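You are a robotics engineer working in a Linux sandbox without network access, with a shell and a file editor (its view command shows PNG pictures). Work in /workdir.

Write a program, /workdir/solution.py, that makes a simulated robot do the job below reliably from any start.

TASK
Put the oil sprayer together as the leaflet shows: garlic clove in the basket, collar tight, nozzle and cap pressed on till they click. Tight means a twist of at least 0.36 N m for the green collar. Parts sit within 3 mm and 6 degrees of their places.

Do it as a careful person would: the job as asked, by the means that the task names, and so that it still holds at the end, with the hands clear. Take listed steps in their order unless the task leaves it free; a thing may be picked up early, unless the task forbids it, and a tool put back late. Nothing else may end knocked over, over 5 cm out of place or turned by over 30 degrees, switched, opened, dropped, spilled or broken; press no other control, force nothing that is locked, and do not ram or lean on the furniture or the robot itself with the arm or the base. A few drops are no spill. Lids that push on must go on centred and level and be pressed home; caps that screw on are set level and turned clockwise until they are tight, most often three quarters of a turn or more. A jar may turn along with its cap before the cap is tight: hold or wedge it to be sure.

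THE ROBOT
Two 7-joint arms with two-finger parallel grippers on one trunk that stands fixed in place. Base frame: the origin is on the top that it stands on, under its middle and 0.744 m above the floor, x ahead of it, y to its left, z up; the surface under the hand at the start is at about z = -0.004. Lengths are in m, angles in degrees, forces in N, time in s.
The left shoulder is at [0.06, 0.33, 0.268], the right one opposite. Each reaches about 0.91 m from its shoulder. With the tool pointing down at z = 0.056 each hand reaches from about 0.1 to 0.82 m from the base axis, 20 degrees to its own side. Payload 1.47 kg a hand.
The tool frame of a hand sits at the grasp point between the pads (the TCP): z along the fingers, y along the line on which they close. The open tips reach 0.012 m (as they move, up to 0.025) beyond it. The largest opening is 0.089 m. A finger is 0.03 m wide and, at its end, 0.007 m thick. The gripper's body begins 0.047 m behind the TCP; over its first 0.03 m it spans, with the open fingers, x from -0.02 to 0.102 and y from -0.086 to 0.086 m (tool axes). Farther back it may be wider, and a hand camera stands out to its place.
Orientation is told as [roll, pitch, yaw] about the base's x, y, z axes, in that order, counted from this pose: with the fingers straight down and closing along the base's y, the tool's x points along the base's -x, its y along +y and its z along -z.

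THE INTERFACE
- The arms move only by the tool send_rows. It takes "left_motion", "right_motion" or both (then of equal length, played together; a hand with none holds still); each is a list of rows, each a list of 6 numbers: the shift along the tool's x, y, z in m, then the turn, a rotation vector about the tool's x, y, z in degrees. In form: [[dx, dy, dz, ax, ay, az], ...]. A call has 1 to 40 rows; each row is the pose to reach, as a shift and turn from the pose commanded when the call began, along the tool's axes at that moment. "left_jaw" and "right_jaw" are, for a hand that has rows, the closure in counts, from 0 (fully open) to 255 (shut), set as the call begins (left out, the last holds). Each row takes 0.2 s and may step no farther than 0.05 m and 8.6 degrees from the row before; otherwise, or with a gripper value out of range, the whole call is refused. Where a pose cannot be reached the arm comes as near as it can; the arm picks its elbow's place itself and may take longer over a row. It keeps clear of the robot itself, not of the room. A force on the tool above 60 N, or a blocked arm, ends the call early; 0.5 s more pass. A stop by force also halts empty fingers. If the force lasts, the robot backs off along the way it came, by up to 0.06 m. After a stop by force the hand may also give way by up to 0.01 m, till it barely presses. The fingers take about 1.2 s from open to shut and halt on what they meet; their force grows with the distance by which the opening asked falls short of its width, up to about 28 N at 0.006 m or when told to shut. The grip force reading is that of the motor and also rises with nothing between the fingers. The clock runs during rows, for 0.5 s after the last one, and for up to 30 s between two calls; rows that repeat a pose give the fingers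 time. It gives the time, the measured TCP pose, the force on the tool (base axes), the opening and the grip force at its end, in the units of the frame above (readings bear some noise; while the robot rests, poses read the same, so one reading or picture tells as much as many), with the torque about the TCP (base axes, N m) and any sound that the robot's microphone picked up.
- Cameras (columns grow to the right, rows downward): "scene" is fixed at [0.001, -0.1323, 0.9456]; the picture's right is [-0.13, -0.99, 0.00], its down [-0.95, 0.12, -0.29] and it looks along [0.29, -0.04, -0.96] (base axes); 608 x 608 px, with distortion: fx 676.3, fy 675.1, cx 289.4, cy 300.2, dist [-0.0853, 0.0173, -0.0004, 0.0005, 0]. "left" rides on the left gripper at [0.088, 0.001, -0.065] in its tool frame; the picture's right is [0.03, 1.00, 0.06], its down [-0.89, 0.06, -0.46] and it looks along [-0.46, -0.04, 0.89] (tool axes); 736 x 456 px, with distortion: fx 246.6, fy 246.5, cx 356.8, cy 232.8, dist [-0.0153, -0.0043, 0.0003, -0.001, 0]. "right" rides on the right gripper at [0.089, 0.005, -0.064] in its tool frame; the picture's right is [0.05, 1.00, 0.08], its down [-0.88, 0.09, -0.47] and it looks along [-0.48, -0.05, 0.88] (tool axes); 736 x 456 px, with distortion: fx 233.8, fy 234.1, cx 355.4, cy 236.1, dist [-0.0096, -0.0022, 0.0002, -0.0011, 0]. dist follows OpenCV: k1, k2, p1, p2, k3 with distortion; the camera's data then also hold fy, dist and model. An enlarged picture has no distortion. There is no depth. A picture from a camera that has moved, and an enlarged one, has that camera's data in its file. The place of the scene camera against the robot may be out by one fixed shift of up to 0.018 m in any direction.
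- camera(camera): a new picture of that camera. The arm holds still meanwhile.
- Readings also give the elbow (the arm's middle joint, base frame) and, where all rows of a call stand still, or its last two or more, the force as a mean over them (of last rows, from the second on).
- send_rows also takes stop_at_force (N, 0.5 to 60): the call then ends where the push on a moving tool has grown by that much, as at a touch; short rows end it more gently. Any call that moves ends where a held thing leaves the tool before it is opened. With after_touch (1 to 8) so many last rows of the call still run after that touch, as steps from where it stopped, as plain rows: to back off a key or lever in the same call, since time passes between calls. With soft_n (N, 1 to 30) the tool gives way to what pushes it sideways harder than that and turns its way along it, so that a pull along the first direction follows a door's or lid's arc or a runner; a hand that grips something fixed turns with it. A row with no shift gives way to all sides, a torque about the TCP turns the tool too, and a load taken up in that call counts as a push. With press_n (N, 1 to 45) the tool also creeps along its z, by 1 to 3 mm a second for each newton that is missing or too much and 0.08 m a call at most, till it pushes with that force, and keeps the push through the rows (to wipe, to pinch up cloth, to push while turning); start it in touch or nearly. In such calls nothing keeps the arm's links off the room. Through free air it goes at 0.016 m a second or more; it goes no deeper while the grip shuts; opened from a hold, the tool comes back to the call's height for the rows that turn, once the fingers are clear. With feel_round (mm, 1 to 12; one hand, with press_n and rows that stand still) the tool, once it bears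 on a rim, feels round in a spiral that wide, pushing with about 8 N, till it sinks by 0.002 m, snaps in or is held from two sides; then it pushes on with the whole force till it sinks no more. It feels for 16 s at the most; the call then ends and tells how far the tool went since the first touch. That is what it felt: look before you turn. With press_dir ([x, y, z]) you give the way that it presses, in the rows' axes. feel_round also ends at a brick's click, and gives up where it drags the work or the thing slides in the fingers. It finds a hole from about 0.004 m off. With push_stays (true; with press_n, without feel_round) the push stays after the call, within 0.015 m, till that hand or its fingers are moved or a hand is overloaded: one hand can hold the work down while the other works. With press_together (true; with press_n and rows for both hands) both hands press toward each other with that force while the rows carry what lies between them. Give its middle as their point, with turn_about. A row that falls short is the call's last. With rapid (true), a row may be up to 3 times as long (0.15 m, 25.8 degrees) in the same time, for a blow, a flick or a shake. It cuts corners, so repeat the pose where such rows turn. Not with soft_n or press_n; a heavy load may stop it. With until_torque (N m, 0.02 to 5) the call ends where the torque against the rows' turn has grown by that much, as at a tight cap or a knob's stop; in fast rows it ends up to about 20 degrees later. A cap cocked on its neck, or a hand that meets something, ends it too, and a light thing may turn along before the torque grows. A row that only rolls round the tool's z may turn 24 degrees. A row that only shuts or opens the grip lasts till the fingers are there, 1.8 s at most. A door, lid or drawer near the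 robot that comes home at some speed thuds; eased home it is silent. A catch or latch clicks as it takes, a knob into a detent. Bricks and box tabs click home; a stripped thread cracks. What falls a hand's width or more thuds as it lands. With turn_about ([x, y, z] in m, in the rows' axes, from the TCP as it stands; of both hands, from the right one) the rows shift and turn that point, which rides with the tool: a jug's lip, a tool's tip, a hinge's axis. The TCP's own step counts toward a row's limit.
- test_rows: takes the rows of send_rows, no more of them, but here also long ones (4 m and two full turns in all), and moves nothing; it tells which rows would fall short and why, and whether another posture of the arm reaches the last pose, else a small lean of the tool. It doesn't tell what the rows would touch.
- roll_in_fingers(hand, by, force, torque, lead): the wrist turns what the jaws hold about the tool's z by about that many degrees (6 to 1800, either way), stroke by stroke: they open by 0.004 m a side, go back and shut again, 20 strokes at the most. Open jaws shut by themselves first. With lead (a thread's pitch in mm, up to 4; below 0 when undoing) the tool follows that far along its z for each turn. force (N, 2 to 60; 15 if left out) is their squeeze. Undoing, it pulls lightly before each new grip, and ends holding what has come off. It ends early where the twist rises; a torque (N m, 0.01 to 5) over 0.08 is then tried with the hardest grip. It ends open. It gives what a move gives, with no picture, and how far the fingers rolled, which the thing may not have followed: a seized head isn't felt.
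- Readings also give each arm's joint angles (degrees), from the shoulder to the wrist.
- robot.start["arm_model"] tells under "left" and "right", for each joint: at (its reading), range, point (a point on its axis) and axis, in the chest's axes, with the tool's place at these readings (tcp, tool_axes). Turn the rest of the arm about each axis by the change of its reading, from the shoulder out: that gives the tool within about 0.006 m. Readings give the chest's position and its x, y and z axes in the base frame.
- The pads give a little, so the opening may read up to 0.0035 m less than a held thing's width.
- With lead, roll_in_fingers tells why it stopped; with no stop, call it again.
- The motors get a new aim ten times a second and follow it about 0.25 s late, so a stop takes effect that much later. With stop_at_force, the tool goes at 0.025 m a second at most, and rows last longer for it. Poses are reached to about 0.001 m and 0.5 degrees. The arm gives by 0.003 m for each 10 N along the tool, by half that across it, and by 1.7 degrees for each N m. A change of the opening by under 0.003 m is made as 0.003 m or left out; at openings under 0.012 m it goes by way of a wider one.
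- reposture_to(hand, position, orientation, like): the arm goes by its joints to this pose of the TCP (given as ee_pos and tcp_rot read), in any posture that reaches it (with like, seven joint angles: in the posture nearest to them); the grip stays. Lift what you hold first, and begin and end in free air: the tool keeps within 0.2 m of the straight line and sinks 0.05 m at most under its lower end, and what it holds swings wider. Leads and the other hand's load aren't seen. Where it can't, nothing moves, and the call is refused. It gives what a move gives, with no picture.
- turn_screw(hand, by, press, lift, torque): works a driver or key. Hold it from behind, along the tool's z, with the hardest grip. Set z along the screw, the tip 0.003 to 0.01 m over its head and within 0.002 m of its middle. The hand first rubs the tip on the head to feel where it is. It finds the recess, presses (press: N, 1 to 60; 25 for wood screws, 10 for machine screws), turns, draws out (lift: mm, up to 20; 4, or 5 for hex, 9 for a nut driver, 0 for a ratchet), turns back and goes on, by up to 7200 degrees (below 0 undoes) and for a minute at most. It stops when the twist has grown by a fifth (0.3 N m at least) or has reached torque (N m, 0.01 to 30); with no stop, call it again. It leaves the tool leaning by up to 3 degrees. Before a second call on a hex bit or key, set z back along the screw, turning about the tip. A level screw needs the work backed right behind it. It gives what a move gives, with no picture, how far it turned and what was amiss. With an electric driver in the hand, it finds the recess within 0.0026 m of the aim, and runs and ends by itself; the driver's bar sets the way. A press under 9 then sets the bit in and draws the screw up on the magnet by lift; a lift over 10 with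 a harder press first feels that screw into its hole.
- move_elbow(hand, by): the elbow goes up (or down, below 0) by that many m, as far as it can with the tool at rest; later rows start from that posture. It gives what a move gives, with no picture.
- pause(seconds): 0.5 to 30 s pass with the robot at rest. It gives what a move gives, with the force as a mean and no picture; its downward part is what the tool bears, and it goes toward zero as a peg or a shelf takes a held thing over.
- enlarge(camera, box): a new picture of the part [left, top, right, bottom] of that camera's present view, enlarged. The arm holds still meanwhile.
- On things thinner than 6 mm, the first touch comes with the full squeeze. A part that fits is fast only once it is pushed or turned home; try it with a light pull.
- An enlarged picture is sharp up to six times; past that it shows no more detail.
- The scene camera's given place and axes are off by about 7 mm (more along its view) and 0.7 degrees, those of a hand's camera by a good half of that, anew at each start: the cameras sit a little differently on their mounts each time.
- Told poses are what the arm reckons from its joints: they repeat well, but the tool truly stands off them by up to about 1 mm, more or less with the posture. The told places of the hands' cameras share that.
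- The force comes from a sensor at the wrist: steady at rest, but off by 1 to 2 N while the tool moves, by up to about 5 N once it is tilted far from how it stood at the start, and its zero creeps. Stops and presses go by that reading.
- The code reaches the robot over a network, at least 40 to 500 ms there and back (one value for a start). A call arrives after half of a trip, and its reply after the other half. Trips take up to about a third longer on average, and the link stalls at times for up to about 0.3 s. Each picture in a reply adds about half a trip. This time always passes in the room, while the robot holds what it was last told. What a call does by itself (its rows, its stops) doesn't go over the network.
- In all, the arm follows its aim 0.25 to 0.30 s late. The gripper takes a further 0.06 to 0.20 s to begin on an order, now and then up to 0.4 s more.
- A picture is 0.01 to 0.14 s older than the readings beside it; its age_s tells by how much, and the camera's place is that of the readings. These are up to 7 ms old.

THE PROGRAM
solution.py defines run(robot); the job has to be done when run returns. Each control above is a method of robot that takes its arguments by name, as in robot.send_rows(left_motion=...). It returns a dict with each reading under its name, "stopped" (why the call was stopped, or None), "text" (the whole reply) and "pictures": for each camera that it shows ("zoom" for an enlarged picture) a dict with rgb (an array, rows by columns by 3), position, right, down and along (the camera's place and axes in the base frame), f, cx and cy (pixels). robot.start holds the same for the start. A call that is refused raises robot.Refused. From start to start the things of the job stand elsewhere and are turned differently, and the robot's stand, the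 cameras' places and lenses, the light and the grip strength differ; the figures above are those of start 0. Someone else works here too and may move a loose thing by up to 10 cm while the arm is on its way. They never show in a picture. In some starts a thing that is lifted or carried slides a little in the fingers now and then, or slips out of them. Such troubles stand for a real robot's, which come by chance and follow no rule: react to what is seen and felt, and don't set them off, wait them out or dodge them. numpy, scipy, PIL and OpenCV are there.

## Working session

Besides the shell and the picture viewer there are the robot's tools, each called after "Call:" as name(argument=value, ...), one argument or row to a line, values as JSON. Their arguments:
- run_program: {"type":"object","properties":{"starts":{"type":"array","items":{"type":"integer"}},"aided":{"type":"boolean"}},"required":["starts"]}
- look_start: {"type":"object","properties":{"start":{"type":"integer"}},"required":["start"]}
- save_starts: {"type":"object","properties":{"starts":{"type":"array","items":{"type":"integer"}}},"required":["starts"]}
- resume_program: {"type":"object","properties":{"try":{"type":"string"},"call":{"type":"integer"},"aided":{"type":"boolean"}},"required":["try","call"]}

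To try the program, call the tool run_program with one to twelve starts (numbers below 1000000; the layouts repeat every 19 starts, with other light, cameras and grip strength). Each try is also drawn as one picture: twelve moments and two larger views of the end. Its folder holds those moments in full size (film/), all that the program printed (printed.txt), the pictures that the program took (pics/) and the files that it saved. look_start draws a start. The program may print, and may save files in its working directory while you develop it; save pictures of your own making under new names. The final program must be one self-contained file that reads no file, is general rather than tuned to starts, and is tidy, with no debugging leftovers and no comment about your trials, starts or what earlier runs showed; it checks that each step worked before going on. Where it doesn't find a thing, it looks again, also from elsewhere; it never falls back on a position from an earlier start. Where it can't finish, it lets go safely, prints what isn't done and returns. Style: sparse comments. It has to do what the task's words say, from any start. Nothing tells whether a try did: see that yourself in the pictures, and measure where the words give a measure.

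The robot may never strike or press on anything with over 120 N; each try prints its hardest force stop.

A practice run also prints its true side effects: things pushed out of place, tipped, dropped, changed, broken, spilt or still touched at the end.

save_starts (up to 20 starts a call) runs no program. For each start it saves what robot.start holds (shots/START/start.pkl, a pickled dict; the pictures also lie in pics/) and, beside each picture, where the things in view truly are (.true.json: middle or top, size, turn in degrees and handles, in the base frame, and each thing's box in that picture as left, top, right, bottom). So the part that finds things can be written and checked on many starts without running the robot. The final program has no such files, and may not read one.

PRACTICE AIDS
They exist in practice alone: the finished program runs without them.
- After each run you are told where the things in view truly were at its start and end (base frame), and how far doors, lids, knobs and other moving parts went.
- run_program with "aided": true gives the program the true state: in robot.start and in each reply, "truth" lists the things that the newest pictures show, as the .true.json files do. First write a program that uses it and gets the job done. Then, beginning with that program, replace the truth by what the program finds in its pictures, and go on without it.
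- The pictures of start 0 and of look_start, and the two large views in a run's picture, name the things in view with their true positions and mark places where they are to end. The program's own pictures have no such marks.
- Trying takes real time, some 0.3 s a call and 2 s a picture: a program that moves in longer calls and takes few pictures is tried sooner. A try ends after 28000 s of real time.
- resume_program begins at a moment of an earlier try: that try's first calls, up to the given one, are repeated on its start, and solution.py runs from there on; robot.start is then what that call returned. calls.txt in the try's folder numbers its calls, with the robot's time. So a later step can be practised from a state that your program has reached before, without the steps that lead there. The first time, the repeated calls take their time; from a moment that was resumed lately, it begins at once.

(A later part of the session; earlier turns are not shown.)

```bash
cd /workdir && cat runs/016_start11/printed.txt | cut -c1-200 | grep -v '^ *$' | grep -E '^(basket|clove|seal|pump|collar|nozzle|cap|hold|stroke|screwed|check)' | head -70; tail -48 runs/016_start11/log.txt | cut -c1-200
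```

```text
basket option 0 0.04 [ 0.264  -0.175   0.1156] 30 0 False
basket grip 0.0384 [ 0.5  0.1 67.3]
basket lift [ 0.3 -0.3 67.7] 0
basket over [ 0.3  0.4 67.1] 0
basket down row's line, as far along as the tool got [0.     1.     5.4746] [ 0.7 -0.4 67.9] 0
basket after [0.     0.     0.4746] 0 [0. 0. 0.] 91
clove option 0 -0.0044 [ 0.422  -0.298   0.0229] 91.0 0 False
clove grip 0.0156 [-0.4  0.3 19.9]
clove lift [-1.  -0.5 19.7] 0
clove over [-1.  -0.5 19.6] 0
clove down row's line, as far along as the tool got [0.     1.     0.0339] [-0.6 -0.3 20. ] 0
clove after [  5.       2.     -99.9661] 47 [0. 0. 0.] 120
seal option 0 0.0233 [ 0.403  -0.388   0.0238] -45 0 False
seal grip 0.0392 [-0.2 -0.4 21.6]
seal lift [-0.9  0.2 21.4] 0
seal over [-0.5 -0.4 21.6] 1
seal down row's line, as far along as the tool got [0.     0.     2.8983] [-0.9  0.1 21.3] 1
seal after [ 0.      0.     -0.1017] 0 [0. 0. 0.] 150
pump option 0 0.0394 [ 0.373  -0.311   0.0644] 0 0 False
pump grip 0.0144 [-0.2  0.7 33.4]
pump lift [-0.7  0.1 33.6] 1
pump over [-0.1 -0.  33.4] 1
pump down row's line, as far along as the tool got [ 0.      1.     -0.0847] [-0.6 -0.2 33.3] 0
pump after [ 0.      1.     -0.0847] 0 [0. 0. 0.] 184
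collar option 0 0.0185 [ 0.397  -0.527   0.0263] -30 0 False
collar grip 0.05 [-0.4  0.8 15. ]
collar lift [-0.4  0.5 14.9] 0
collar over [-0.3  0.6 15.6] 0
collar down  [-1.      0.     -2.0339] [-0.4  0.6 15.5] 0
collar after [-1.      0.     -2.0339] 0 [-1.  0.  0.] 215
hold 0.0277 25.0 -85 [ 16.  68.  54. 110. 144.  47. 150.]
stroke -30 -140 True
strokes: 8
check 175.0 238.7 r [266.7 -327.7 134.0] [0.2 1.0 106.6] F[-1.2 0.9 -0.1] T[-0.06 -0.15 -0.11] g50.0 q[-8 -54 11 173 9 61 68] row 4 (right hand): the torque grew by the amount asked 
check 174.0 240.0 r [266.7 -327.6 133.9] [0.3 1.0 105.2] F[-0.8 0.4 -0.2] T[-0.02 -0.14 -0.05] g50.0 q[-8 -54 12 173 10 61 69] row 4 (right hand): the torque grew by the amount asked 
screwed 0 0  asked; the commanded pose is now the measured one [-0.02 -0.14 -0.05] [  1.0351   1.0351 107.6491] 677
nozzle option 0 0.0182 [ 0.301  -0.067   0.0248] 45 0 False
nozzle grip 0.0152 [-0.2  0.1 20.6]
nozzle lift [ 0.2  0.4 20.1] 0
nozzle over [ 1.1  0.3 20.8] 0
nozzle down row's line, as far along as the tool got [0.     0.     8.5966] [ 0.7 -0.  20.6] 0
nozzle push [] [-0.3  1.  22.2] [0.     0.     3.5966] [0.7 0.1 9.2]
nozzle after [-1.      0.      4.5966] 3 [ 0. -1.  0.] 834
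cap option 0 0.0266 [ 0.2913 -0.4181  0.0364] -30 -15 False
cap grip 0.0404 [-0.6 -0.5 22.8]
cap lift [-0.4  0.3 23. ] 0
cap over [-0.9  0.8 23.3] 0
cap down row's line, as far along as the tool got [0.     0.     2.5085] [-0.8  0.4 23.4] 0
cap push [] [ 1.   0.5 16.2] [0.     0.     0.5085] [-3.8  0.4  9.9]
cap after [0.     1.     1.5085] 1 [0. 0. 0.] 931
151 (7.7) send_rows 265.9 r [266.5 -327.5 175.6] [0.1 -0.1 -134.9] F[-1.9 0.2 1.7] T[0.02 -0.11 -0.01] g15.2 q[13 -58 -12 168 -11 70 -34] row 3 (right hand): touch  ('nozzle', [0.267, -0.327, 0.155], 
152 (4.7) send_rows 266.6 r [266.0 -327.3 175.1] [0.2 0.0 -134.9] F[-1.1 -0.2 3.2] T[0.02 -0.13 -0.01] g15.2 q[13 -58 -12 168 -11 70 -34]   ('nozzle', [0.266, -0.327, 0.155], -169.0, 0)
153 (4.3) send_rows 267.4 r [266.6 -327.6 174.3] [0.0 0.5 -135.4] F[-2.9 -0.2 7.1] T[0.00 -0.11 -0.01] g15.2 q[13 -58 -12 168 -10 70 -34]   ('nozzle', [0.267, -0.327, 0.154], -169.0, 0)
154 (4.5) send_rows 268.2 r [266.7 -327.5 173.8] [0.0 -0.1 -135.0] F[-3.2 0.0 9.5] T[-0.01 -0.08 -0.01] g15.2 q[13 -58 -12 168 -11 70 -34]   ('nozzle', [0.267, -0.327, 0.153], -169.0, 0)
155 (5.0) send_rows 269.0 r [267.7 -327.4 173.8] [0.1 0.0 -135.0] F[-3.8 -0.1 13.7] T[0.00 -0.05 0.00] g15.2 q[13 -58 -12 168 -11 70 -34]   ('nozzle', [0.268, -0.327, 0.153], -169.0, 0)
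156 (5.1) send_rows 269.8 r [266.7 -327.9 173.5] [0.1 0.2 -135.0] F[-4.3 0.6 16.5] T[-0.01 -0.04 0.00] g15.2 q[13 -58 -12 168 -11 70 -35]   ('nozzle', [0.267, -0.327, 0.153], -169.0, 0)
157 (6.3) send_rows 270.7 r [267.3 -327.2 173.2] [-0.3 0.0 -135.1] F[-4.9 -0.6 19.5] T[-0.02 -0.06 -0.01] g15.2 q[13 -57 -12 168 -11 70 -35]   ('nozzle', [0.268, -0.327, 0.153], -168.0, 1)
158 (5.8) send_rows 271.5 r [266.1 -327.5 171.7] [0.4 0.1 -134.6] F[-3.9 1.4 20.3] T[0.03 -0.11 -0.01] g15.2 q[13 -58 -12 168 -11 69 -35]   ('nozzle', [0.267, -0.327, 0.152], -167.0, 1)
159 (5.7) send_rows 272.3 r [266.6 -327.7 170.8] [-0.1 0.2 -135.2] F[-3.9 2.2 21.6] T[0.05 -0.05 -0.02] g15.2 q[13 -58 -12 168 -11 69 -34]   ('nozzle', [0.267, -0.327, 0.151], -167.0, 2)
160 (5.6) send_rows 273.1 r [267.2 -327.4 168.4] [-0.1 0.2 -135.2] F[-4.1 1.8 21.8] T[0.07 -0.03 -0.03] g15.2 q[13 -58 -12 169 -11 69 -34]   ('nozzle', [0.267, -0.327, 0.151], -164.0, 5)
161 (4.6) send_rows 273.9 r [267.0 -327.1 166.3] [0.1 -0.1 -135.0] F[-2.9 2.0 21.5] T[0.01 -0.09 -0.03] g15.2 q[13 -57 -12 169 -11 68 -34]   ('nozzle', [0.267, -0.327, 0.151], -162.0, 6)
162 (5.3) send_rows 274.7 r [266.9 -327.7 165.1] [0.1 0.0 -135.0] F[-2.5 3.5 21.8] T[0.08 -0.11 -0.02] g15.2 q[13 -57 -12 169 -11 68 -34]   ('nozzle', [0.267, -0.327, 0.151], -160.0, 5)
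163 (5.1) send_rows 275.4 r [266.8 -327.3 164.8] [0.3 0.1 -135.0] F[-2.6 1.8 25.5] T[0.08 -0.07 -0.01] g15.2 q[13 -58 -12 169 -11 68 -34]   ('nozzle', [0.267, -0.327, 0.151], -160.0, 5)
164 (5.8) send_rows 276.2 r [267.1 -327.8 164.7] [-0.4 0.2 -135.0] F[-3.0 4.0 27.8] T[0.09 -0.09 0.00] g15.2 q[13 -57 -13 169 -11 68 -35]   ('nozzle', [0.267, -0.327, 0.151], -160.0, 5)
165 (5.0) send_rows 277.1 r [266.5 -327.4 160.2] [0.0 -0.3 -134.7] F[-0.3 1.0 22.2] T[0.04 -0.17 -0.02] g15.2 q[13 -57 -12 170 -11 67 -35]   ('nozzle', [0.267, -0.327, 0.151], -160.0, 4)
166 (5.6) send_rows 277.8 r [263.3 -327.5 160.7] [0.0 -0.2 -135.2] F[1.0 0.3 7.8] T[-0.01 -0.17 0.00] g15.2 q[13 -58 -12 170 -11 68 -34]   ('nozzle', [0.264, -0.327, 0.151], -160.0, 4)
167 (9.9) send_rows 279.9 r [264.1 -327.5 161.3] [0.0 -0.2 -135.2] F[-1.0 0.3 -0.1] T[-0.04 -0.15 0.00] g31.6 q[13 -58 -12 170 -11 68 -34]   ('nozzle', [0.266, -0.327, 0.152], -160.0, 3)
168 (1.0) send_rows 281.1 r [261.7 -327.4 206.4] [-0.4 -1.1 -135.2] F[-0.9 0.0 0.0] T[0.02 -0.14 0.00] g31.6 q[14 -59 -10 163 -9 77 -34]   ('nozzle', [0.266, -0.327, 0.152], -160.0, 3)
169 (0.9) send_rows 282.1 r [264.1 -327.9 211.0] [-0.2 -0.1 -135.1] F[-0.9 0.2 -0.1] T[-0.03 -0.14 -0.01] g31.6 q[14 -59 -10 162 -9 77 -35]   ('nozzle', [0.266, -0.327, 0.152], -160.0, 3)
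170 (1.2) enlarge  ('nozzle', [0.266, -0.327, 0.152], -160.0, 3)
171 (1.9) send_rows 285.3 r [291.7 -418.0 210.5] [-0.3 -14.9 150.1] F[-1.0 0.1 -0.1] T[0.00 -0.13 -0.02] g56.8 q[-10 -32 -11 146 -3 79 12]   ('cap', [0.286, -0.415, 0.015], -102.0, 0)
172 (0.1) test_rows every row is in reach ('cap', [0.286, -0.415, 0.015], -102.0, 0)
173 (1.1) enlarge  ('cap', [0.286, -0.415, 0.015], -102.0, 0)
174 (1.3) send_rows 287.1 r [290.5 -417.9 79.9] [0.3 -15.0 150.0] F[-1.3 -0.1 0.0] T[0.02 -0.18 -0.03] g56.8 q[-10 -17 -13 159 -2 52 10]   ('cap', [0.286, -0.415, 0.015], -102.0, 0)
175 (1.2) enlarge  ('cap', [0.286, -0.415, 0.015], -102.0, 0)
176 (2.1) send_rows 289.5 r [291.5 -418.7 37.0] [0.3 -15.0 150.0] F[-1.3 -0.2 0.0] T[0.04 -0.18 -0.03] g56.8 q[-9 -8 -14 160 -0 42 8]   ('cap', [0.286, -0.415, 0.015], -102.0, 0)
177 (2.7) send_rows 291.4 r [291.4 -418.7 36.9] [0.0 -15.1 150.0] F[-1.2 -0.2 0.1] T[0.03 -0.16 -0.03] g40.4 q[-9 -8 -14 160 0 42 8]   ('cap', [0.286, -0.415, 0.015], -102.0, 0)
178 (3.4) send_rows 293.4 r [290.7 -417.9 221.1] [0.1 -15.2 150.1] F[-1.0 0.0 -0.3] T[0.01 -0.14 -0.02] g40.4 q[-10 -32 -11 145 -3 81 12]   ('cap', [0.285, -0.415, 0.199], -102.0, 0)
179 (2.9) send_rows 295.0 r [273.2 -330.8 221.3] [-0.2 -14.7 150.0] F[-1.2 0.0 0.0] T[-0.01 -0.17 -0.02] g40.4 q[-5 -41 -1 151 5 83 23]   ('cap', [0.267, -0.328, 0.199], -102.0, 0)
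180 (1.0) enlarge  ('cap', [0.268, -0.328, 0.199], -102.0, 0)
181 (1.0) enlarge  ('cap', [0.268, -0.328, 0.199], -102.0, 0)
182 (1.3) send_rows 296.0 r [272.0 -330.7 200.5] [0.1 -15.2 150.0] F[-1.3 -0.1 -0.3] T[0.02 -0.19 -0.03] g40.4 q[-5 -40 -1 154 5 80 22]   ('cap', [0.266, -0.327, 0.179], -102.0, 0)
183 (7.1) send_rows 298.5 r [273.0 -331.1 167.4] [-0.1 -14.8 150.0] F[-2.1 0.0 0.7] T[0.01 -0.13 -0.02] g40.4 q[-5 -38 -1 158 5 73 22] row 8 (right hand): touch  ('cap', [0.267, -0.328, 0.145], -102.0
184 (4.6) send_rows 299.2 r [273.4 -331.2 167.4] [-0.1 -14.7 150.0] F[-2.9 0.1 5.2] T[0.02 -0.08 -0.02] g40.4 q[-5 -38 -1 158 5 73 22]   ('cap', [0.268, -0.328, 0.145], -102.0, 0)
185 (5.4) send_rows 300.0 r [273.6 -331.2 167.3] [0.0 -15.2 150.0] F[-3.6 0.4 9.5] T[0.01 -0.04 0.00] g40.4 q[-5 -37 -1 158 6 73 22]   ('cap', [0.268, -0.328, 0.145], -102.0, 0)
186 (5.1) send_rows 300.8 r [274.2 -331.2 167.2] [0.0 -15.2 150.1] F[-4.2 0.7 14.0] T[0.01 0.00 -0.01] g40.4 q[-5 -37 -2 158 6 73 22]   ('cap', [0.268, -0.328, 0.145], -102.0, 1)
187 (4.8) send_rows 301.6 r [273.4 -331.3 166.6] [-0.1 -15.1 150.1] F[-3.7 -0.6 16.2] T[0.10 0.01 0.00] g40.4 q[-5 -37 -2 158 6 73 22]   ('cap', [0.268, -0.328, 0.145], -103.0, 2)
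188 (4.9) send_rows 302.4 r [273.7 -331.4 165.1] [0.0 -14.5 149.6] F[-2.5 -0.8 15.3] T[0.07 -0.03 0.00] g40.0 q[-5 -38 -1 159 5 72 22]   ('cap', [0.268, -0.328, 0.145], -104.0, 3)
189 (5.4) send_rows 303.2 r [273.6 -331.3 164.2] [0.0 -14.5 150.1] F[-1.6 -2.7 16.4] T[0.00 -0.02 0.02] g40.0 q[-5 -38 -1 159 5 72 22]   ('cap', [0.267, -0.328, 0.145], -105.0, 3)
190 (5.5) send_rows 304.0 r [273.1 -330.7 161.4] [0.2 -14.9 150.0] F[-0.1 -2.8 15.2] T[0.00 -0.09 0.00] g39.6 q[-5 -37 -1 159 6 72 22]   ('cap', [0.267, -0.327, 0.145], -108.0, 3)
191 (5.6) send_rows 304.8 r [273.6 -331.2 161.3] [-0.3 -15.4 150.2] F[-1.8 -0.8 20.9] T[0.02 -0.06 0.00] g39.6 q[-5 -37 -2 159 6 72 21]   ('cap', [0.268, -0.328, 0.145], -108.0, 3)
192 (5.1) send_rows 305.6 r [273.3 -331.2 157.8] [0.0 -15.2 149.6] F[0.6 -1.4 15.4] T[0.06 -0.10 -0.02] g39.6 q[-5 -36 -1 159 6 71 22]   ('cap', [0.267, -0.328, 0.145], -109.0, 2)
193 (5.4) send_rows 306.4 r [273.2 -331.2 157.3] [-0.3 -14.7 150.1] F[-0.8 -0.4 20.4] T[0.05 -0.06 -0.02] g39.6 q[-5 -37 -2 160 6 71 21]   ('cap', [0.267, -0.328, 0.145], -109.0, 2)
194 (5.4) send_rows 307.2 r [272.6 -330.8 153.6] [0.1 -14.9 149.9] F[1.0 0.5 16.2] T[0.05 -0.11 -0.03] g39.6 q[-5 -37 -1 160 6 70 22]   ('cap', [0.267, -0.328, 0.145], -109.0, 2)
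195 (5.6) send_rows 308.0 r [270.5 -330.4 154.4] [0.4 -15.1 149.9] F[0.6 -0.6 3.6] T[0.02 -0.25 -0.04] g39.6 q[-5 -37 -1 160 6 71 22]   ('cap', [0.265, -0.327, 0.145], -109.0, 2)
196 (4.5) send_rows 309.2 r [268.3 -330.2 152.4] [0.5 -15.6 150.1] F[-1.1 -0.1 0.2] T[0.02 -0.15 -0.03] g56.8 q[-5 -37 -1 160 6 71 22]   ('cap', [0.267, -0.327, 0.145], -104.0, 1)
197 (1.4) send_rows 310.4 r [268.3 -330.0 202.1] [0.5 -15.6 150.1] F[-1.2 -0.1 0.2] T[0.01 -0.18 -0.03] g56.8 q[-5 -40 -1 154 5 81 22]   ('cap', [0.267, -0.327, 0.145], -104.0, 1)
198 (0.9) enlarge  ('cap', [0.267, -0.327, 0.145], -104.0, 1)
```

```bash
cd /workdir && grep -n "" runs/015_start3/log.txt | sed -n 108,165p | cut -d: -f2- | cut -c1-215
```

```text
(no output)
```

```bash
cd /workdir && ls runs/014_start1 runs/014_start2; grep -c "" runs/01[45]*/log.txt; grep -n " l \[" runs/014_start2/log.txt | cut -c1-200; awk 'NR>=108 && NR<=150' runs/014_start2/log.txt | cut -c1-235
```

```text
runs/014_start1:
calls.txt
film
film.png
log.txt
out.pkl
pics
printed.txt
solution.py

runs/014_start2:
calls.txt
film
film.png
log.txt
out.pkl
pics
printed.txt
solution.py
runs/014_start1/log.txt:204
runs/014_start2/log.txt:223
runs/015_start3/log.txt:36
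runs/015_start4/log.txt:108
runs/015_start5/log.txt:36
runs/015_start6/log.txt:164
runs/015_start7/log.txt:79
runs/015_start8/log.txt:161
1:1 send_rows 3.4 l [329.1 420.7 359.8] [-0.2 0.0 0.0] F[-0.4 0.0 0.4] T[-0.01 -0.07 0.01] g88.7 q[43 -52 -35 126 -27 100 -165]   
120:120 send_rows 149.4 l [330.5 249.1 360.2] [0.2 0.0 0.0] F[-0.6 0.2 0.6] T[-0.04 -0.08 0.00] g88.7 q[50 -41 -21 128 -14 92 -147]   ('collar', [0.277, -0.289, 0.124], 107.0, 0)
121:121 reposture_to 156.0 l [279.8 0.2 299.9] [16.4 89.4 106.5] F[0.6 0.7 -0.5] T[-0.09 0.03 -0.10] g88.7 q[-66 86 109 150 144 -8 145]   ('collar', [0.277, -0.289, 0.124], 107.0, 0)
122:122 send_rows 158.3 l [256.5 -233.3 200.6] [-34.5 89.5 75.3] F[0.6 1.0 -0.9] T[-0.13 -0.01 -0.13] g88.7 q[-7 53 75 137 172 58 132]   ('collar', [0.277, -0.289, 0.124], 107.0, 0)
123:123 reposture_to 159.4 l [256.5 -232.8 200.2] [-12.2 89.6 97.8] F[0.8 1.2 -0.9] T[-0.13 -0.02 -0.14] g88.7 q[1 36 68 138 175 60 149]   ('collar', [0.277, -0.289, 0.124], 107.0, 0)
124:124 send_rows 161.1 l [255.9 -232.5 79.0] [-19.0 89.7 91.1] F[0.6 1.2 -0.9] T[-0.11 -0.01 -0.12] g88.7 q[15 55 49 133 162 73 145]   ('collar', [0.277, -0.289, 0.124], 107.0, 0)
125:125 send_rows 163.7 l [273.7 -279.0 79.3] [23.6 89.2 133.7] F[0.6 1.1 -0.5] T[-0.08 0.01 -0.12] g88.7 q[19 59 49 123 164 67 145]   ('collar', [0.277, -0.289, 0.124], 107.0, 0)
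126:126 send_rows 165.9 l [273.7 -279.3 79.0] [23.2 89.2 133.3] F[0.8 1.0 -0.6] T[-0.07 0.01 -0.13] g55.6 q[19 58 49 123 164 67 145]   ('collar', [0.277, -0.289, 0.124], 107.0, 0)
172:172 send_rows 253.5 l [274.3 -279.1 79.0] [15.6 89.2 124.9] F[0.6 1.3 -0.8] T[-0.11 -0.02 -0.12] g88.7 q[19 58 48 122 163 66 146]   ('collar', [0.277, -0.289, 0.117], 154.0, 0)
173:173 send_rows 254.6 l [256.4 -231.9 79.5] [13.0 89.2 122.3] F[0.8 1.1 -0.8] T[-0.10 -0.01 -0.13] g88.7 q[14 54 49 133 162 72 146]   ('collar', [0.277, -0.289, 0.117], 154.0, 0)
174:174 send_rows 256.0 l [242.4 -195.3 199.5] [12.8 89.0 122.0] F[0.3 1.2 -0.7] T[-0.08 0.01 -0.08] g88.7 q[-11 38 77 146 174 61 146]   ('collar', [0.277, -0.289, 0.117], 154.0, 0)
175:175 send_rows 258.7 l [279.8 120.6 299.4] [-37.2 89.7 52.9] F[0.2 0.8 -0.7] T[-0.11 0.02 -0.02] g88.7 q[-85 108 112 152 146 -36 140]   ('collar', [0.277, -0.289, 0.117], 154.0, 0)
108 send_rows 134.9 r [427.0 -308.1 210.1] [0.3 0.0 135.0] F[0.2 -0.1 -0.2] T[0.02 0.02 0.00] g50.0 q[5 -18 -1 139 -1 60 49]   ('collar', [0.427, -0.308, 0.196], 107.0, 0)
109 send_rows 137.0 r [276.5 -290.7 209.5] [-0.4 0.1 135.0] F[0.2 0.0 -0.2] T[0.01 0.03 0.00] g50.0 q[8 -54 2 161 2 73 54]   ('collar', [0.277, -0.291, 0.195], 107.0, 1)
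110 enlarge  ('collar', [0.277, -0.291, 0.195], 107.0, 1)
111 enlarge  ('collar', [0.277, -0.291, 0.195], 107.0, 1)
112 send_rows 138.1 r [276.8 -289.8 184.0] [0.3 0.0 134.9] F[-0.1 0.0 0.1] T[0.01 -0.01 0.00] g50.0 q[8 -53 2 165 2 68 54]   ('collar', [0.277, -0.29, 0.17], 107.0, 0)
113 send_rows 138.9 r [276.9 -289.5 183.4] [0.3 0.0 134.9] F[0.2 0.0 -0.1] T[0.00 0.02 0.00] g50.0 q[8 -53 2 165 2 68 54]   ('collar', [0.277, -0.29, 0.169], 107.0, 0)
114 send_rows 141.7 r [276.9 -289.3 138.3] [-0.2 0.0 134.9] F[0.2 0.3 -0.2] T[-0.05 0.08 0.01] g50.0 q[8 -50 3 171 2 58 54] row 9 (right hand): touch  ('collar', [0.277, -0.289, 0.124], 106.0, 0)
115 send_rows 142.9 r [276.9 -289.3 138.3] [-0.2 0.0 135.4] F[0.2 0.0 0.2] T[0.01 0.03 0.00] g66.1 q[8 -50 3 171 2 58 53]   ('collar', [0.277, -0.289, 0.124], 107.0, 0)
116 send_rows 144.1 r [277.2 -289.4 188.4] [-0.2 0.0 135.4] F[0.2 0.1 0.0] T[0.00 0.03 0.00] g66.1 q[8 -53 2 164 2 69 53]   ('collar', [0.277, -0.289, 0.124], 107.0, 0)
117 enlarge  ('collar', [0.277, -0.289, 0.124], 107.0, 0)
118 send_rows 145.1 r [276.2 -289.6 209.2] [-0.2 0.0 135.4] F[0.1 0.0 -0.3] T[0.02 0.02 0.00] g66.1 q[8 -54 2 161 2 73 53]   ('collar', [0.277, -0.289, 0.124], 107.0, 0)
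119 send_rows 147.6 r [318.9 -530.9 300.0] [-0.1 -0.4 89.8] F[0.2 0.0 0.0] T[0.02 0.02 0.00] g66.1 q[-17 -31 -17 132 -8 78 61]   ('collar', [0.277, -0.289, 0.124], 107.0, 0)
120 send_rows 149.4 l [330.5 249.1 360.2] [0.2 0.0 0.0] F[-0.6 0.2 0.6] T[-0.04 -0.08 0.00] g88.7 q[50 -41 -21 128 -14 92 -147]   ('collar', [0.277, -0.289, 0.124], 107.0, 0)
121 reposture_to 156.0 l [279.8 0.2 299.9] [16.4 89.4 106.5] F[0.6 0.7 -0.5] T[-0.09 0.03 -0.10] g88.7 q[-66 86 109 150 144 -8 145]   ('collar', [0.277, -0.289, 0.124], 107.0, 0)
122 send_rows 158.3 l [256.5 -233.3 200.6] [-34.5 89.5 75.3] F[0.6 1.0 -0.9] T[-0.13 -0.01 -0.13] g88.7 q[-7 53 75 137 172 58 132]   ('collar', [0.277, -0.289, 0.124], 107.0, 0)
123 reposture_to 159.4 l [256.5 -232.8 200.2] [-12.2 89.6 97.8] F[0.8 1.2 -0.9] T[-0.13 -0.02 -0.14] g88.7 q[1 36 68 138 175 60 149]   ('collar', [0.277, -0.289, 0.124], 107.0, 0)
124 send_rows 161.1 l [255.9 -232.5 79.0] [-19.0 89.7 91.1] F[0.6 1.2 -0.9] T[-0.11 -0.01 -0.12] g88.7 q[15 55 49 133 162 73 145]   ('collar', [0.277, -0.289, 0.124], 107.0, 0)
125 send_rows 163.7 l [273.7 -279.0 79.3] [23.6 89.2 133.7] F[0.6 1.1 -0.5] T[-0.08 0.01 -0.12] g88.7 q[19 59 49 123 164 67 145]   ('collar', [0.277, -0.289, 0.124], 107.0, 0)
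126 send_rows 165.9 l [273.7 -279.3 79.0] [23.2 89.2 133.3] F[0.8 1.0 -0.6] T[-0.07 0.01 -0.13] g55.6 q[19 58 49 123 164 67 145]   ('collar', [0.277, -0.289, 0.124], 107.0, 0)
127 send_rows 168.7 r [276.6 -289.1 218.8] [0.3 0.1 164.8] F[0.2 -0.2 0.1] T[0.04 0.02 0.00] g61.9 q[14 -54 -2 160 -2 75 28]   ('collar', [0.277, -0.289, 0.124], 107.0, 0)
128 send_rows 169.7 r [277.1 -288.7 170.8] [0.4 0.0 164.8] F[0.1 0.0 0.0] T[0.01 0.02 0.01] g61.9 q[14 -52 -3 166 -3 66 28]   ('collar', [0.277, -0.289, 0.124], 107.0, 0)
129 send_rows 171.6 r [277.1 -288.5 140.5] [0.3 0.1 164.9] F[0.2 0.0 0.1] T[0.02 0.02 0.01] g61.9 q[14 -49 -3 170 -3 59 28]   ('collar', [0.277, -0.289, 0.124], 107.0, 0)
130 test_rows every row is in reach ('collar', [0.277, -0.289, 0.124], 107.0, 0)
131 send_rows 173.6 r [277.1 -288.7 140.7] [0.4 0.1 164.9] F[0.2 -0.2 0.4] T[0.01 0.04 0.00] g50.0 q[14 -49 -3 170 -3 59 28]   ('collar', [0.277, -0.289, 0.124], 107.0, 0)
132 send_rows 176.4 r [277.4 -288.5 140.0] [0.2 0.4 55.0] F[-1.7 -1.2 4.9] T[0.06 0.15 0.05] g50.0 q[-10 -52 23 170 20 62 120]   ('collar', [0.277, -0.289, 0.123], -3.0, 0)
133 send_rows 178.1 r [277.0 -288.8 139.8] [0.2 0.4 55.0] F[0.3 -0.1 0.1] T[0.03 0.04 0.00] g61.9 q[-10 -52 23 170 20 62 120]   ('collar', [0.277, -0.289, 0.123], -3.0, 0)
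134 send_rows 180.1 r [276.9 -288.8 138.3] [0.0 0.1 165.0] F[0.3 -0.2 0.4] T[0.04 0.03 0.01] g61.9 q[12 -49 -2 171 -1 58 27]   ('collar', [0.277, -0.289, 0.123], -3.0, 0)
135 send_rows 182.1 r [277.0 -288.8 138.3] [0.0 0.1 165.0] F[0.1 -0.1 0.4] T[0.03 0.03 0.00] g49.1 q[12 -49 -2 171 -1 58 27]   ('collar', [0.277, -0.289, 0.123], -3.0, 0)
136 send_rows 185.0 r [276.9 -288.8 137.4] [0.0 0.1 55.0] F[-0.5 -1.6 3.0] T[0.19 0.13 0.05] g49.1 q[-11 -52 24 170 21 61 119]   ('collar', [0.277, -0.289, 0.122], -113.0, 0)
137 send_rows 186.3 r [276.7 -288.9 136.3] [-0.5 -0.2 54.9] F[0.3 0.0 0.1] T[0.02 0.03 0.01] g62.5 q[-11 -53 24 171 22 61 119]   ('collar', [0.277, -0.289, 0.122], -113.0, 0)
138 send_rows 188.3 r [276.7 -289.4 138.3] [0.1 -0.2 165.3] F[0.1 -0.2 0.1] T[0.04 0.01 0.01] g62.5 q[11 -49 -0 171 -0 58 26]   ('collar', [0.277, -0.289, 0.122], -113.0, 0)
139 send_rows 190.3 r [277.0 -289.2 138.7] [0.0 -0.1 165.2] F[0.2 0.1 0.4] T[0.04 0.01 -0.01] g49.7 q[11 -49 -0 171 -0 58 26]   ('collar', [0.277, -0.289, 0.122], -113.0, 0)
140 send_rows 193.1 r [277.1 -289.1 138.0] [0.2 -0.1 55.2] F[-1.9 -0.9 3.6] T[0.01 0.07 0.05] g49.7 q[-12 -52 24 170 22 62 117]   ('collar', [0.277, -0.289, 0.121], 137.0, 0)
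141 send_rows 194.3 r [277.1 -289.2 136.6] [0.2 -0.1 55.2] F[0.2 -0.1 -0.1] T[0.02 0.03 0.01] g62.8 q[-12 -52 25 170 22 61 117]   ('collar', [0.277, -0.289, 0.121], 137.0, 0)
142 send_rows 196.2 r [277.1 -289.1 138.4] [-0.1 0.1 165.0] F[0.2 -0.2 0.0] T[0.04 0.02 0.01] g62.8 q[10 -49 1 171 1 58 25]   ('collar', [0.277, -0.289, 0.121], 137.0, 0)
143 send_rows 198.2 r [277.0 -289.2 138.4] [-0.1 0.1 164.9] F[0.2 -0.2 0.4] T[0.03 0.03 0.00] g50.0 q[10 -49 1 171 1 58 25]   ('collar', [0.277, -0.289, 0.121], 137.0, 0)
144 send_rows 201.0 r [277.4 -289.2 137.5] [0.0 0.2 54.9] F[-1.7 -0.2 3.6] T[0.03 0.06 0.05] g50.0 q[-13 -53 26 170 23 62 117]   ('collar', [0.277, -0.289, 0.121], 27.0, 0)
145 send_rows 202.2 r [277.5 -289.0 136.3] [0.0 0.2 54.9] F[0.2 0.0 0.1] T[0.02 0.03 0.01] g61.9 q[-13 -53 26 170 23 62 117]   ('collar', [0.277, -0.289, 0.121], 27.0, 0)
146 send_rows 204.2 r [277.0 -288.4 136.9] [0.0 0.0 164.9] F[0.3 0.0 0.1] T[0.02 0.03 0.00] g61.9 q[9 -49 2 171 2 58 25]   ('collar', [0.277, -0.289, 0.121], 27.0, 0)
147 send_rows 206.4 r [277.0 -288.6 137.2] [0.1 0.1 164.8] F[0.3 -0.3 0.3] T[0.02 0.05 0.00] g50.0 q[9 -49 2 171 1 58 25]   ('collar', [0.277, -0.289, 0.121], 27.0, 0)
148 send_rows 209.2 r [277.1 -288.5 136.4] [0.1 0.0 54.9] F[-0.7 -1.0 5.2] T[0.02 0.09 0.05] g50.0 q[-14 -53 26 170 24 62 117]   ('collar', [0.277, -0.289, 0.12], -83.0, 0)
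149 send_rows 210.9 r [276.9 -288.8 136.4] [0.2 0.0 54.9] F[0.3 0.0 0.2] T[0.01 0.04 0.01] g61.9 q[-14 -53 26 170 24 62 117]   ('collar', [0.277, -0.289, 0.12], -83.0, 0)
150 send_rows 212.9 r [276.6 -288.9 134.3] [-0.1 -0.1 165.0] F[0.2 -0.1 0.0] T[0.02 0.02 0.01] g61.9 q[9 -49 2 171 2 57 24]   ('collar', [0.277, -0.289, 0.12], -83.0, 0)
```

```bash
cd /workdir && for d in runs/014_start1 runs/014_start2 runs/015_start6 runs/015_start8; do echo $d; grep -B2 -A1 "torque grew" $d/log.txt | cut -c1-215 | sed 's/the torque grew by the amount asked/TQ/; s/send_rows//; s/q\[[^]]*\]//' | head -7; done; grep -h "^check\|^screwed" runs/016_*/printed.txt | sed 's/the torque grew by the amount asked/TQ/; s/q\[[^]]*\]//; s/asked; the commanded pose is now the measured one//' | cut -c1-150 | head -36; grep -ho "'heard': '[^']*'" runs/01[456]*/log.txt | sort | uniq -c
```

```text
runs/014_start1
196  336.5 r [226.1 -154.1 125.8] [-0.2 0.2 160.1] F[-0.1 0.3 0.4] T[-0.04 0.01 -0.01] g60.8    ('collar', [0.226, -0.154, 0.113], -29.0, 0)
197  338.6 r [226.2 -154.0 125.8] [-0.2 0.2 160.0] F[-0.6 0.1 1.1] T[0.04 0.08 -0.04] g47.9    ('collar', [0.226, -0.154, 0.113], -29.0, 0)
198  340.6 r [226.5 -153.8 125.6] [-0.2 0.1 117.5] F[0.3 0.2 0.3] T[-0.11 -0.07 -0.28] g47.9  row 5 (right hand): TQ  ('collar', [0.227, -0.154, 0.1
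199  342.0 r [226.4 -153.7 125.5] [-0.2 0.1 118.1] F[-0.1 0.2 0.3] T[-0.02 0.01 -0.02] g65.2    ('collar', [0.226, -0.154, 0.113], -72.0, 0)
runs/014_start2
166  245.5 r [276.9 -289.3 131.5] [-0.3 -0.1 164.9] F[0.2 -0.1 0.0] T[0.01 0.02 0.01] g62.8    ('collar', [0.277, -0.289, 0.117], -163.0, 0)
167  247.4 r [276.8 -289.1 131.5] [-0.2 0.3 164.8] F[0.0 -1.5 0.4] T[0.05 0.05 0.00] g49.7    ('collar', [0.277, -0.289, 0.117], -163.0, 0)
168  249.3 r [277.4 -288.8 131.2] [-0.3 0.3 122.0] F[-0.1 -0.5 0.5] T[0.03 0.07 -0.35] g49.7  row 5 (right hand): TQ  ('collar', [0.277, -0.289, 0.1
169  250.5 r [277.4 -288.8 131.2] [-0.3 0.3 122.5] F[0.2 -0.1 0.1] T[0.03 0.03 0.01] g66.1    ('collar', [0.277, -0.289, 0.117], 154.0, 0)
runs/015_start6
runs/015_start8
check 96.0 294.6 r [286.8 -262.4 129.4] [-0.8 0.3 163.9] F[0.6 -0.2 0.5] T[-0.01 0.03 -0.16] g49.3  row 4 (right hand): TQ 
check 95.0 296.3 r [286.6 -262.1 129.3] [-0.7 0.4 162.5] F[0.5 -0.3 0.5] T[0.00 0.00 -0.05] g49.3  row 4 (right hand): TQ 
screwed 1 0   [ 0.    0.   -0.05] [  0.       0.     107.4643] 878
check 175.0 238.7 r [266.7 -327.7 134.0] [0.2 1.0 106.6] F[-1.2 0.9 -0.1] T[-0.06 -0.15 -0.11] g50.0  row 4 (right hand): TQ 
check 174.0 240.0 r [266.7 -327.6 133.9] [0.3 1.0 105.2] F[-0.8 0.4 -0.2] T[-0.02 -0.14 -0.05] g50.0  row 4 (right hand): TQ 
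screwed 0 0   [-0.02 -0.14 -0.05] [  1.0351   1.0351 107.6491] 677
check -98.0 289.3 r [365.5 -326.4 145.0] [0.0 0.2 -35.4] F[0.4 -0.1 0.1] T[0.00 0.03 0.05] g53.7   
check -113.0 293.1 r [365.5 -326.4 144.9] [0.0 0.2 -50.5] F[0.3 0.3 0.1] T[-0.22 -0.05 0.01] g53.7   
screwed 0 0  [-0.22 -0.05  0.01] [  0.       0.     108.4065] 694
check -60.0 259.4 r [209.7 -273.3 136.7] [-0.7 -0.3 54.2] F[-0.2 -0.1 0.4] T[0.13 0.04 -0.03] g53.3   
check -75.0 264.0 r [210.1 -273.1 136.6] [-0.6 -0.3 39.6] F[-1.4 -0.6 0.2] T[-0.11 -0.05 -0.02] g53.3   
screwed 0 0  [-0.11 -0.05 -0.02] [  0.9752   0.     108.2479] 632
check -68.0 318.4 r [244.9 -175.3 141.1] [-0.2 0.0 0.4] F[0.8 -0.9 -0.5] T[0.03 -0.04 0.01] g52.8   
check -81.0 322.3 r [244.8 -175.4 141.1] [-0.2 0.0 -11.9] F[1.3 -1.0 -0.6] T[0.08 0.05 0.03] g52.8   {'right hand out of reach, approached as far as t
screwed 0 0  [0.08 0.05 0.03] [  0.     0.   109.15] 737
check 4.0 244.4 r [301.4 -408.0 126.0] [-0.4 -0.5 -58.9] F[0.3 -0.6 0.4] T[0.03 0.06 -0.13] g48.8  row 10 (right hand): TQ 
check 2.0 245.9 r [301.1 -408.0 125.5] [-0.4 -0.4 -60.7] F[-0.1 -0.1 0.4] T[-0.04 -0.07 -0.05] g48.8  row 4 (right hand): TQ 
screwed 0 0   [-0.04 -0.07 -0.05] [ -1.0536   1.0536 106.4107] 644
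check -71.0 277.0 r [279.4 -149.6 140.0] [0.2 0.1 148.1] F[0.1 -0.2 0.6] T[0.02 -0.02 0.03] g51.5  row 4 (right hand): TQ 
check -72.0 278.4 r [279.0 -149.5 140.0] [0.1 0.1 147.1] F[0.4 -0.5 0.5] T[0.15 0.02 0.09] g51.5  row 4 (right hand): TQ 
screwed 0 0   [0.15 0.02 0.09] [ -1.   0. 108.] 674
check 73.0 265.8 r [235.7 -235.9 130.2] [0.1 -0.5 120.7] F[0.3 0.3 0.1] T[-0.04 -0.06 -0.01] g48.2  row 4 (right hand): TQ 
check 71.0 267.1 r [235.4 -235.9 130.2] [0.2 -0.5 119.5] F[0.1 0.3 0.0] T[-0.04 -0.04 -0.02] g48.2  row 4 (right hand): TQ 
screwed 0 0   [-0.04 -0.04 -0.02] [  0.       0.     108.3455] 632
check -135.0 256.8 r [327.5 -414.1 131.4] [-0.1 0.1 -55.1] F[-1.0 0.0 0.9] T[-0.11 0.13 0.03] g50.0   
check -150.0 260.5 r [327.5 -414.1 131.3] [0.0 0.1 -70.0] F[-0.8 -0.1 0.0] T[-0.01 0.17 0.03] g50.0   
screwed 0 0  [-0.01  0.17  0.03] [  0.       0.     107.7391] 673
      8 'heard': 'snap'
     17 'heard': 'thud'
```

```bash
cd /workdir && grep -H "^nozzle down\|^nozzle push\|^cap down\|^cap push" runs/01[456]_*/printed.txt | sed "s/row's line, as far along as the tool got//; s/runs.//; s/.printed.txt//" | tr -s ' ' | cut -c1-110 | paste - - | cut -c1-220; grep -B7 -A1 "snap" runs/016_start10/log.txt | cut -c1-200| sed 's/send_rows//; s/q\[[^]]*\]//' | head -24
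```

```text
014_start2:nozzle down [ 1. -1. 5.5966] [-0.2 0.7 20.9] 0	014_start2:nozzle push ['snap'] [-0.4 -1.3 13.7] [ 1. -1. 0.5966] [-0.5 0.5 20.4]
014_start2:cap down [1. 0. 1.5085] [-0.6 0.1 22.3] 0	014_start2:cap push ['snap'] [ 0.1 0.2 15.5] [ 1. 0. -0.4915] [-1. -0.3 22.2]
016_start10:nozzle down [0. 1. 5.0949] [ 0.5 -0.7 20.2] 0	016_start10:nozzle push ['snap'] [-0.5 -0.6 7.5] [1. 1. 1.0949] [-0.3 -0.5 20.4]
016_start10:cap down [1. 0. 0.7627] [ 0.5 -0.1 22.4] 0	016_start10:cap push ['snap'] [-1.8 -1.4 15.3] [ 1. 0. -0.2373] [-0.1 0.1 21.9]
016_start11:nozzle down [0. 0. 8.5966] [ 0.7 -0. 20.6] 0	016_start11:nozzle push [] [-0.3 1. 22.2] [0. 0. 3.5966] [0.7 0.1 9.2]
016_start11:cap down [0. 0. 2.5085] [-0.8 0.4 23.4] 0	016_start11:cap push [] [ 1. 0.5 16.2] [0. 0. 0.5085] [-3.8 0.4 9.9]
016_start17:nozzle down [1. 0. 8.6] [ 0.9 -0.8 20.8] 0	016_start17:nozzle push ['snap'] [-0.6 0.1 30. ] [ 1. 1. -0.4] [ 0.7 0.2 20.7]
016_start17:cap down [0. 1. 1.] [ 0.1 0.1 17.7] 0	016_start17:cap push ['snap'] [-1.7 -2.2 10.3] [0. 1. 0.] [-0.4 0.6 17.4]
016_start22:nozzle down [1. 0. 8.5932] [-0.2 -0.1 20.4] 0	016_start22:nozzle push ['snap'] [-0.4 0.7 8.8] [1. 0. 0.5932] [-0.1 -0.1 20.8]
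016_start22:cap down [0. 0. 2.0169] [ 0.4 0.8 18.6] 0	016_start22:cap push ['snap'] [-0.8 -1.2 17.8] [0. 0. 1.0169] [ 0.4 0.6 18.1]
155 (1.1) enlarge  ('nozzle', [0.284, -0.262, 0.189], 123.0, 1)
156 (3.0)  332.3 r [287.1 -262.4 178.8] [-0.1 -0.4 -15.0] F[0.3 -0.3 0.4] T[0.06 0.05 0.01] g15.0    ('nozzle', [0.287, -0.263, 0.158], 123.0, 0)
157 (4.3)  333.2 r [286.6 -260.8 178.3] [0.1 0.1 -14.9] F[0.0 -0.4 0.5] T[0.07 0.01 0.01] g15.0    ('nozzle', [0.286, -0.261, 0.158], 123.0, 0)
158 (7.6)  334.7 r [286.7 -260.5 169.2] [0.1 0.1 -15.0] F[0.0 -0.3 -1.8] T[0.06 0.02 0.01] g15.0  row 3 (right hand): touch  ('nozzle', [0.286, -0.261, 0.149], 123
159 (4.8)  335.6 r [286.0 -261.1 167.9] [0.1 0.1 -15.0] F[0.3 0.2 -1.3] T[-0.01 0.05 0.02] g15.0    ('nozzle', [0.286, -0.261, 0.147], 123.0, 0)
160 (4.9)  336.6 r [287.0 -260.3 168.0] [0.1 0.1 -15.0] F[-0.8 -0.3 3.0] T[-0.02 -0.03 0.02] g15.0    ('nozzle', [0.287, -0.26, 0.147], 123.0, 0)
161 (4.3)  337.6 r [287.2 -260.1 167.7] [-0.5 -0.1 -14.9] F[-1.3 -0.3 7.4] T[0.02 0.06 0.01] g15.0    ('nozzle', [0.287, -0.26, 0.147], 123.0, 1)
162 (5.6)  338.6 r [286.8 -260.5 165.4] [0.2 0.0 -14.9] F[-0.5 -0.6 7.5] T[0.09 0.03 0.01] g15.0   {'heard': 'snap'} ('nozzle', [0.287, -0.261, 0.145], 123.0, 0)
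163 (5.1)  339.6 r [286.4 -261.2 165.3] [0.2 0.0 -14.9] F[0.6 0.0 0.6] T[0.06 0.03 0.02] g15.0    ('nozzle', [0.286, -0.261, 0.145], 123.0, 0)
--
184 (1.3) enlarge  ('cap', [0.286, -0.261, 0.196], -39.0, 1)
185 (1.1) enlarge  ('cap', [0.286, -0.262, 0.196], -39.0, 1)
186 (1.4)  371.6 r [288.7 -265.1 196.8] [-0.2 -15.0 120.1] F[0.0 -1.0 0.1] T[0.13 0.01 -0.01] g39.9    ('cap', [0.286, -0.26, 0.175], -39.0, 0)
187 (5.9)  374.3 r [289.5 -265.7 163.8] [-0.2 -15.0 120.1] F[0.0 -0.9 1.7] T[0.12 0.03 0.00] g39.9  row 8 (right hand): touch  ('cap', [0.287, -0.261, 0.142], -39.0, 0
188 (4.6)  375.2 r [289.9 -265.0 163.6] [0.1 -15.0 120.0] F[-0.1 -1.3 4.9] T[0.17 -0.01 -0.02] g39.9    ('cap', [0.287, -0.26, 0.142], -39.0, 0)
189 (4.7)  376.2 r [289.9 -265.9 163.3] [-0.1 -15.1 120.1] F[-0.1 -0.1 9.0] T[0.26 0.02 -0.02] g39.9    ('cap', [0.287, -0.261, 0.142], -39.0, 0)
190 (5.0)  377.2 r [290.3 -266.0 163.2] [0.0 -15.0 120.1] F[-2.3 -1.2 13.6] T[0.21 0.11 0.00] g39.9    ('cap', [0.287, -0.261, 0.142], -39.0, 0)
191 (5.2)  378.1 r [289.9 -266.0 162.1] [-0.2 -15.1 119.7] F[-1.8 -1.4 15.3] T[0.21 0.18 0.05] g39.9   {'heard': 'snap'} ('cap', [0.287, -0.261, 0.141], -39.0, 0)
192 (6.0)  379.2 r [287.4 -265.5 162.6] [0.0 -14.8 120.1] F[0.3 -0.5 3.5] T[0.28 -0.05 0.00] g39.9    ('cap', [0.285, -0.261, 0.141], -39.0, 0)
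```

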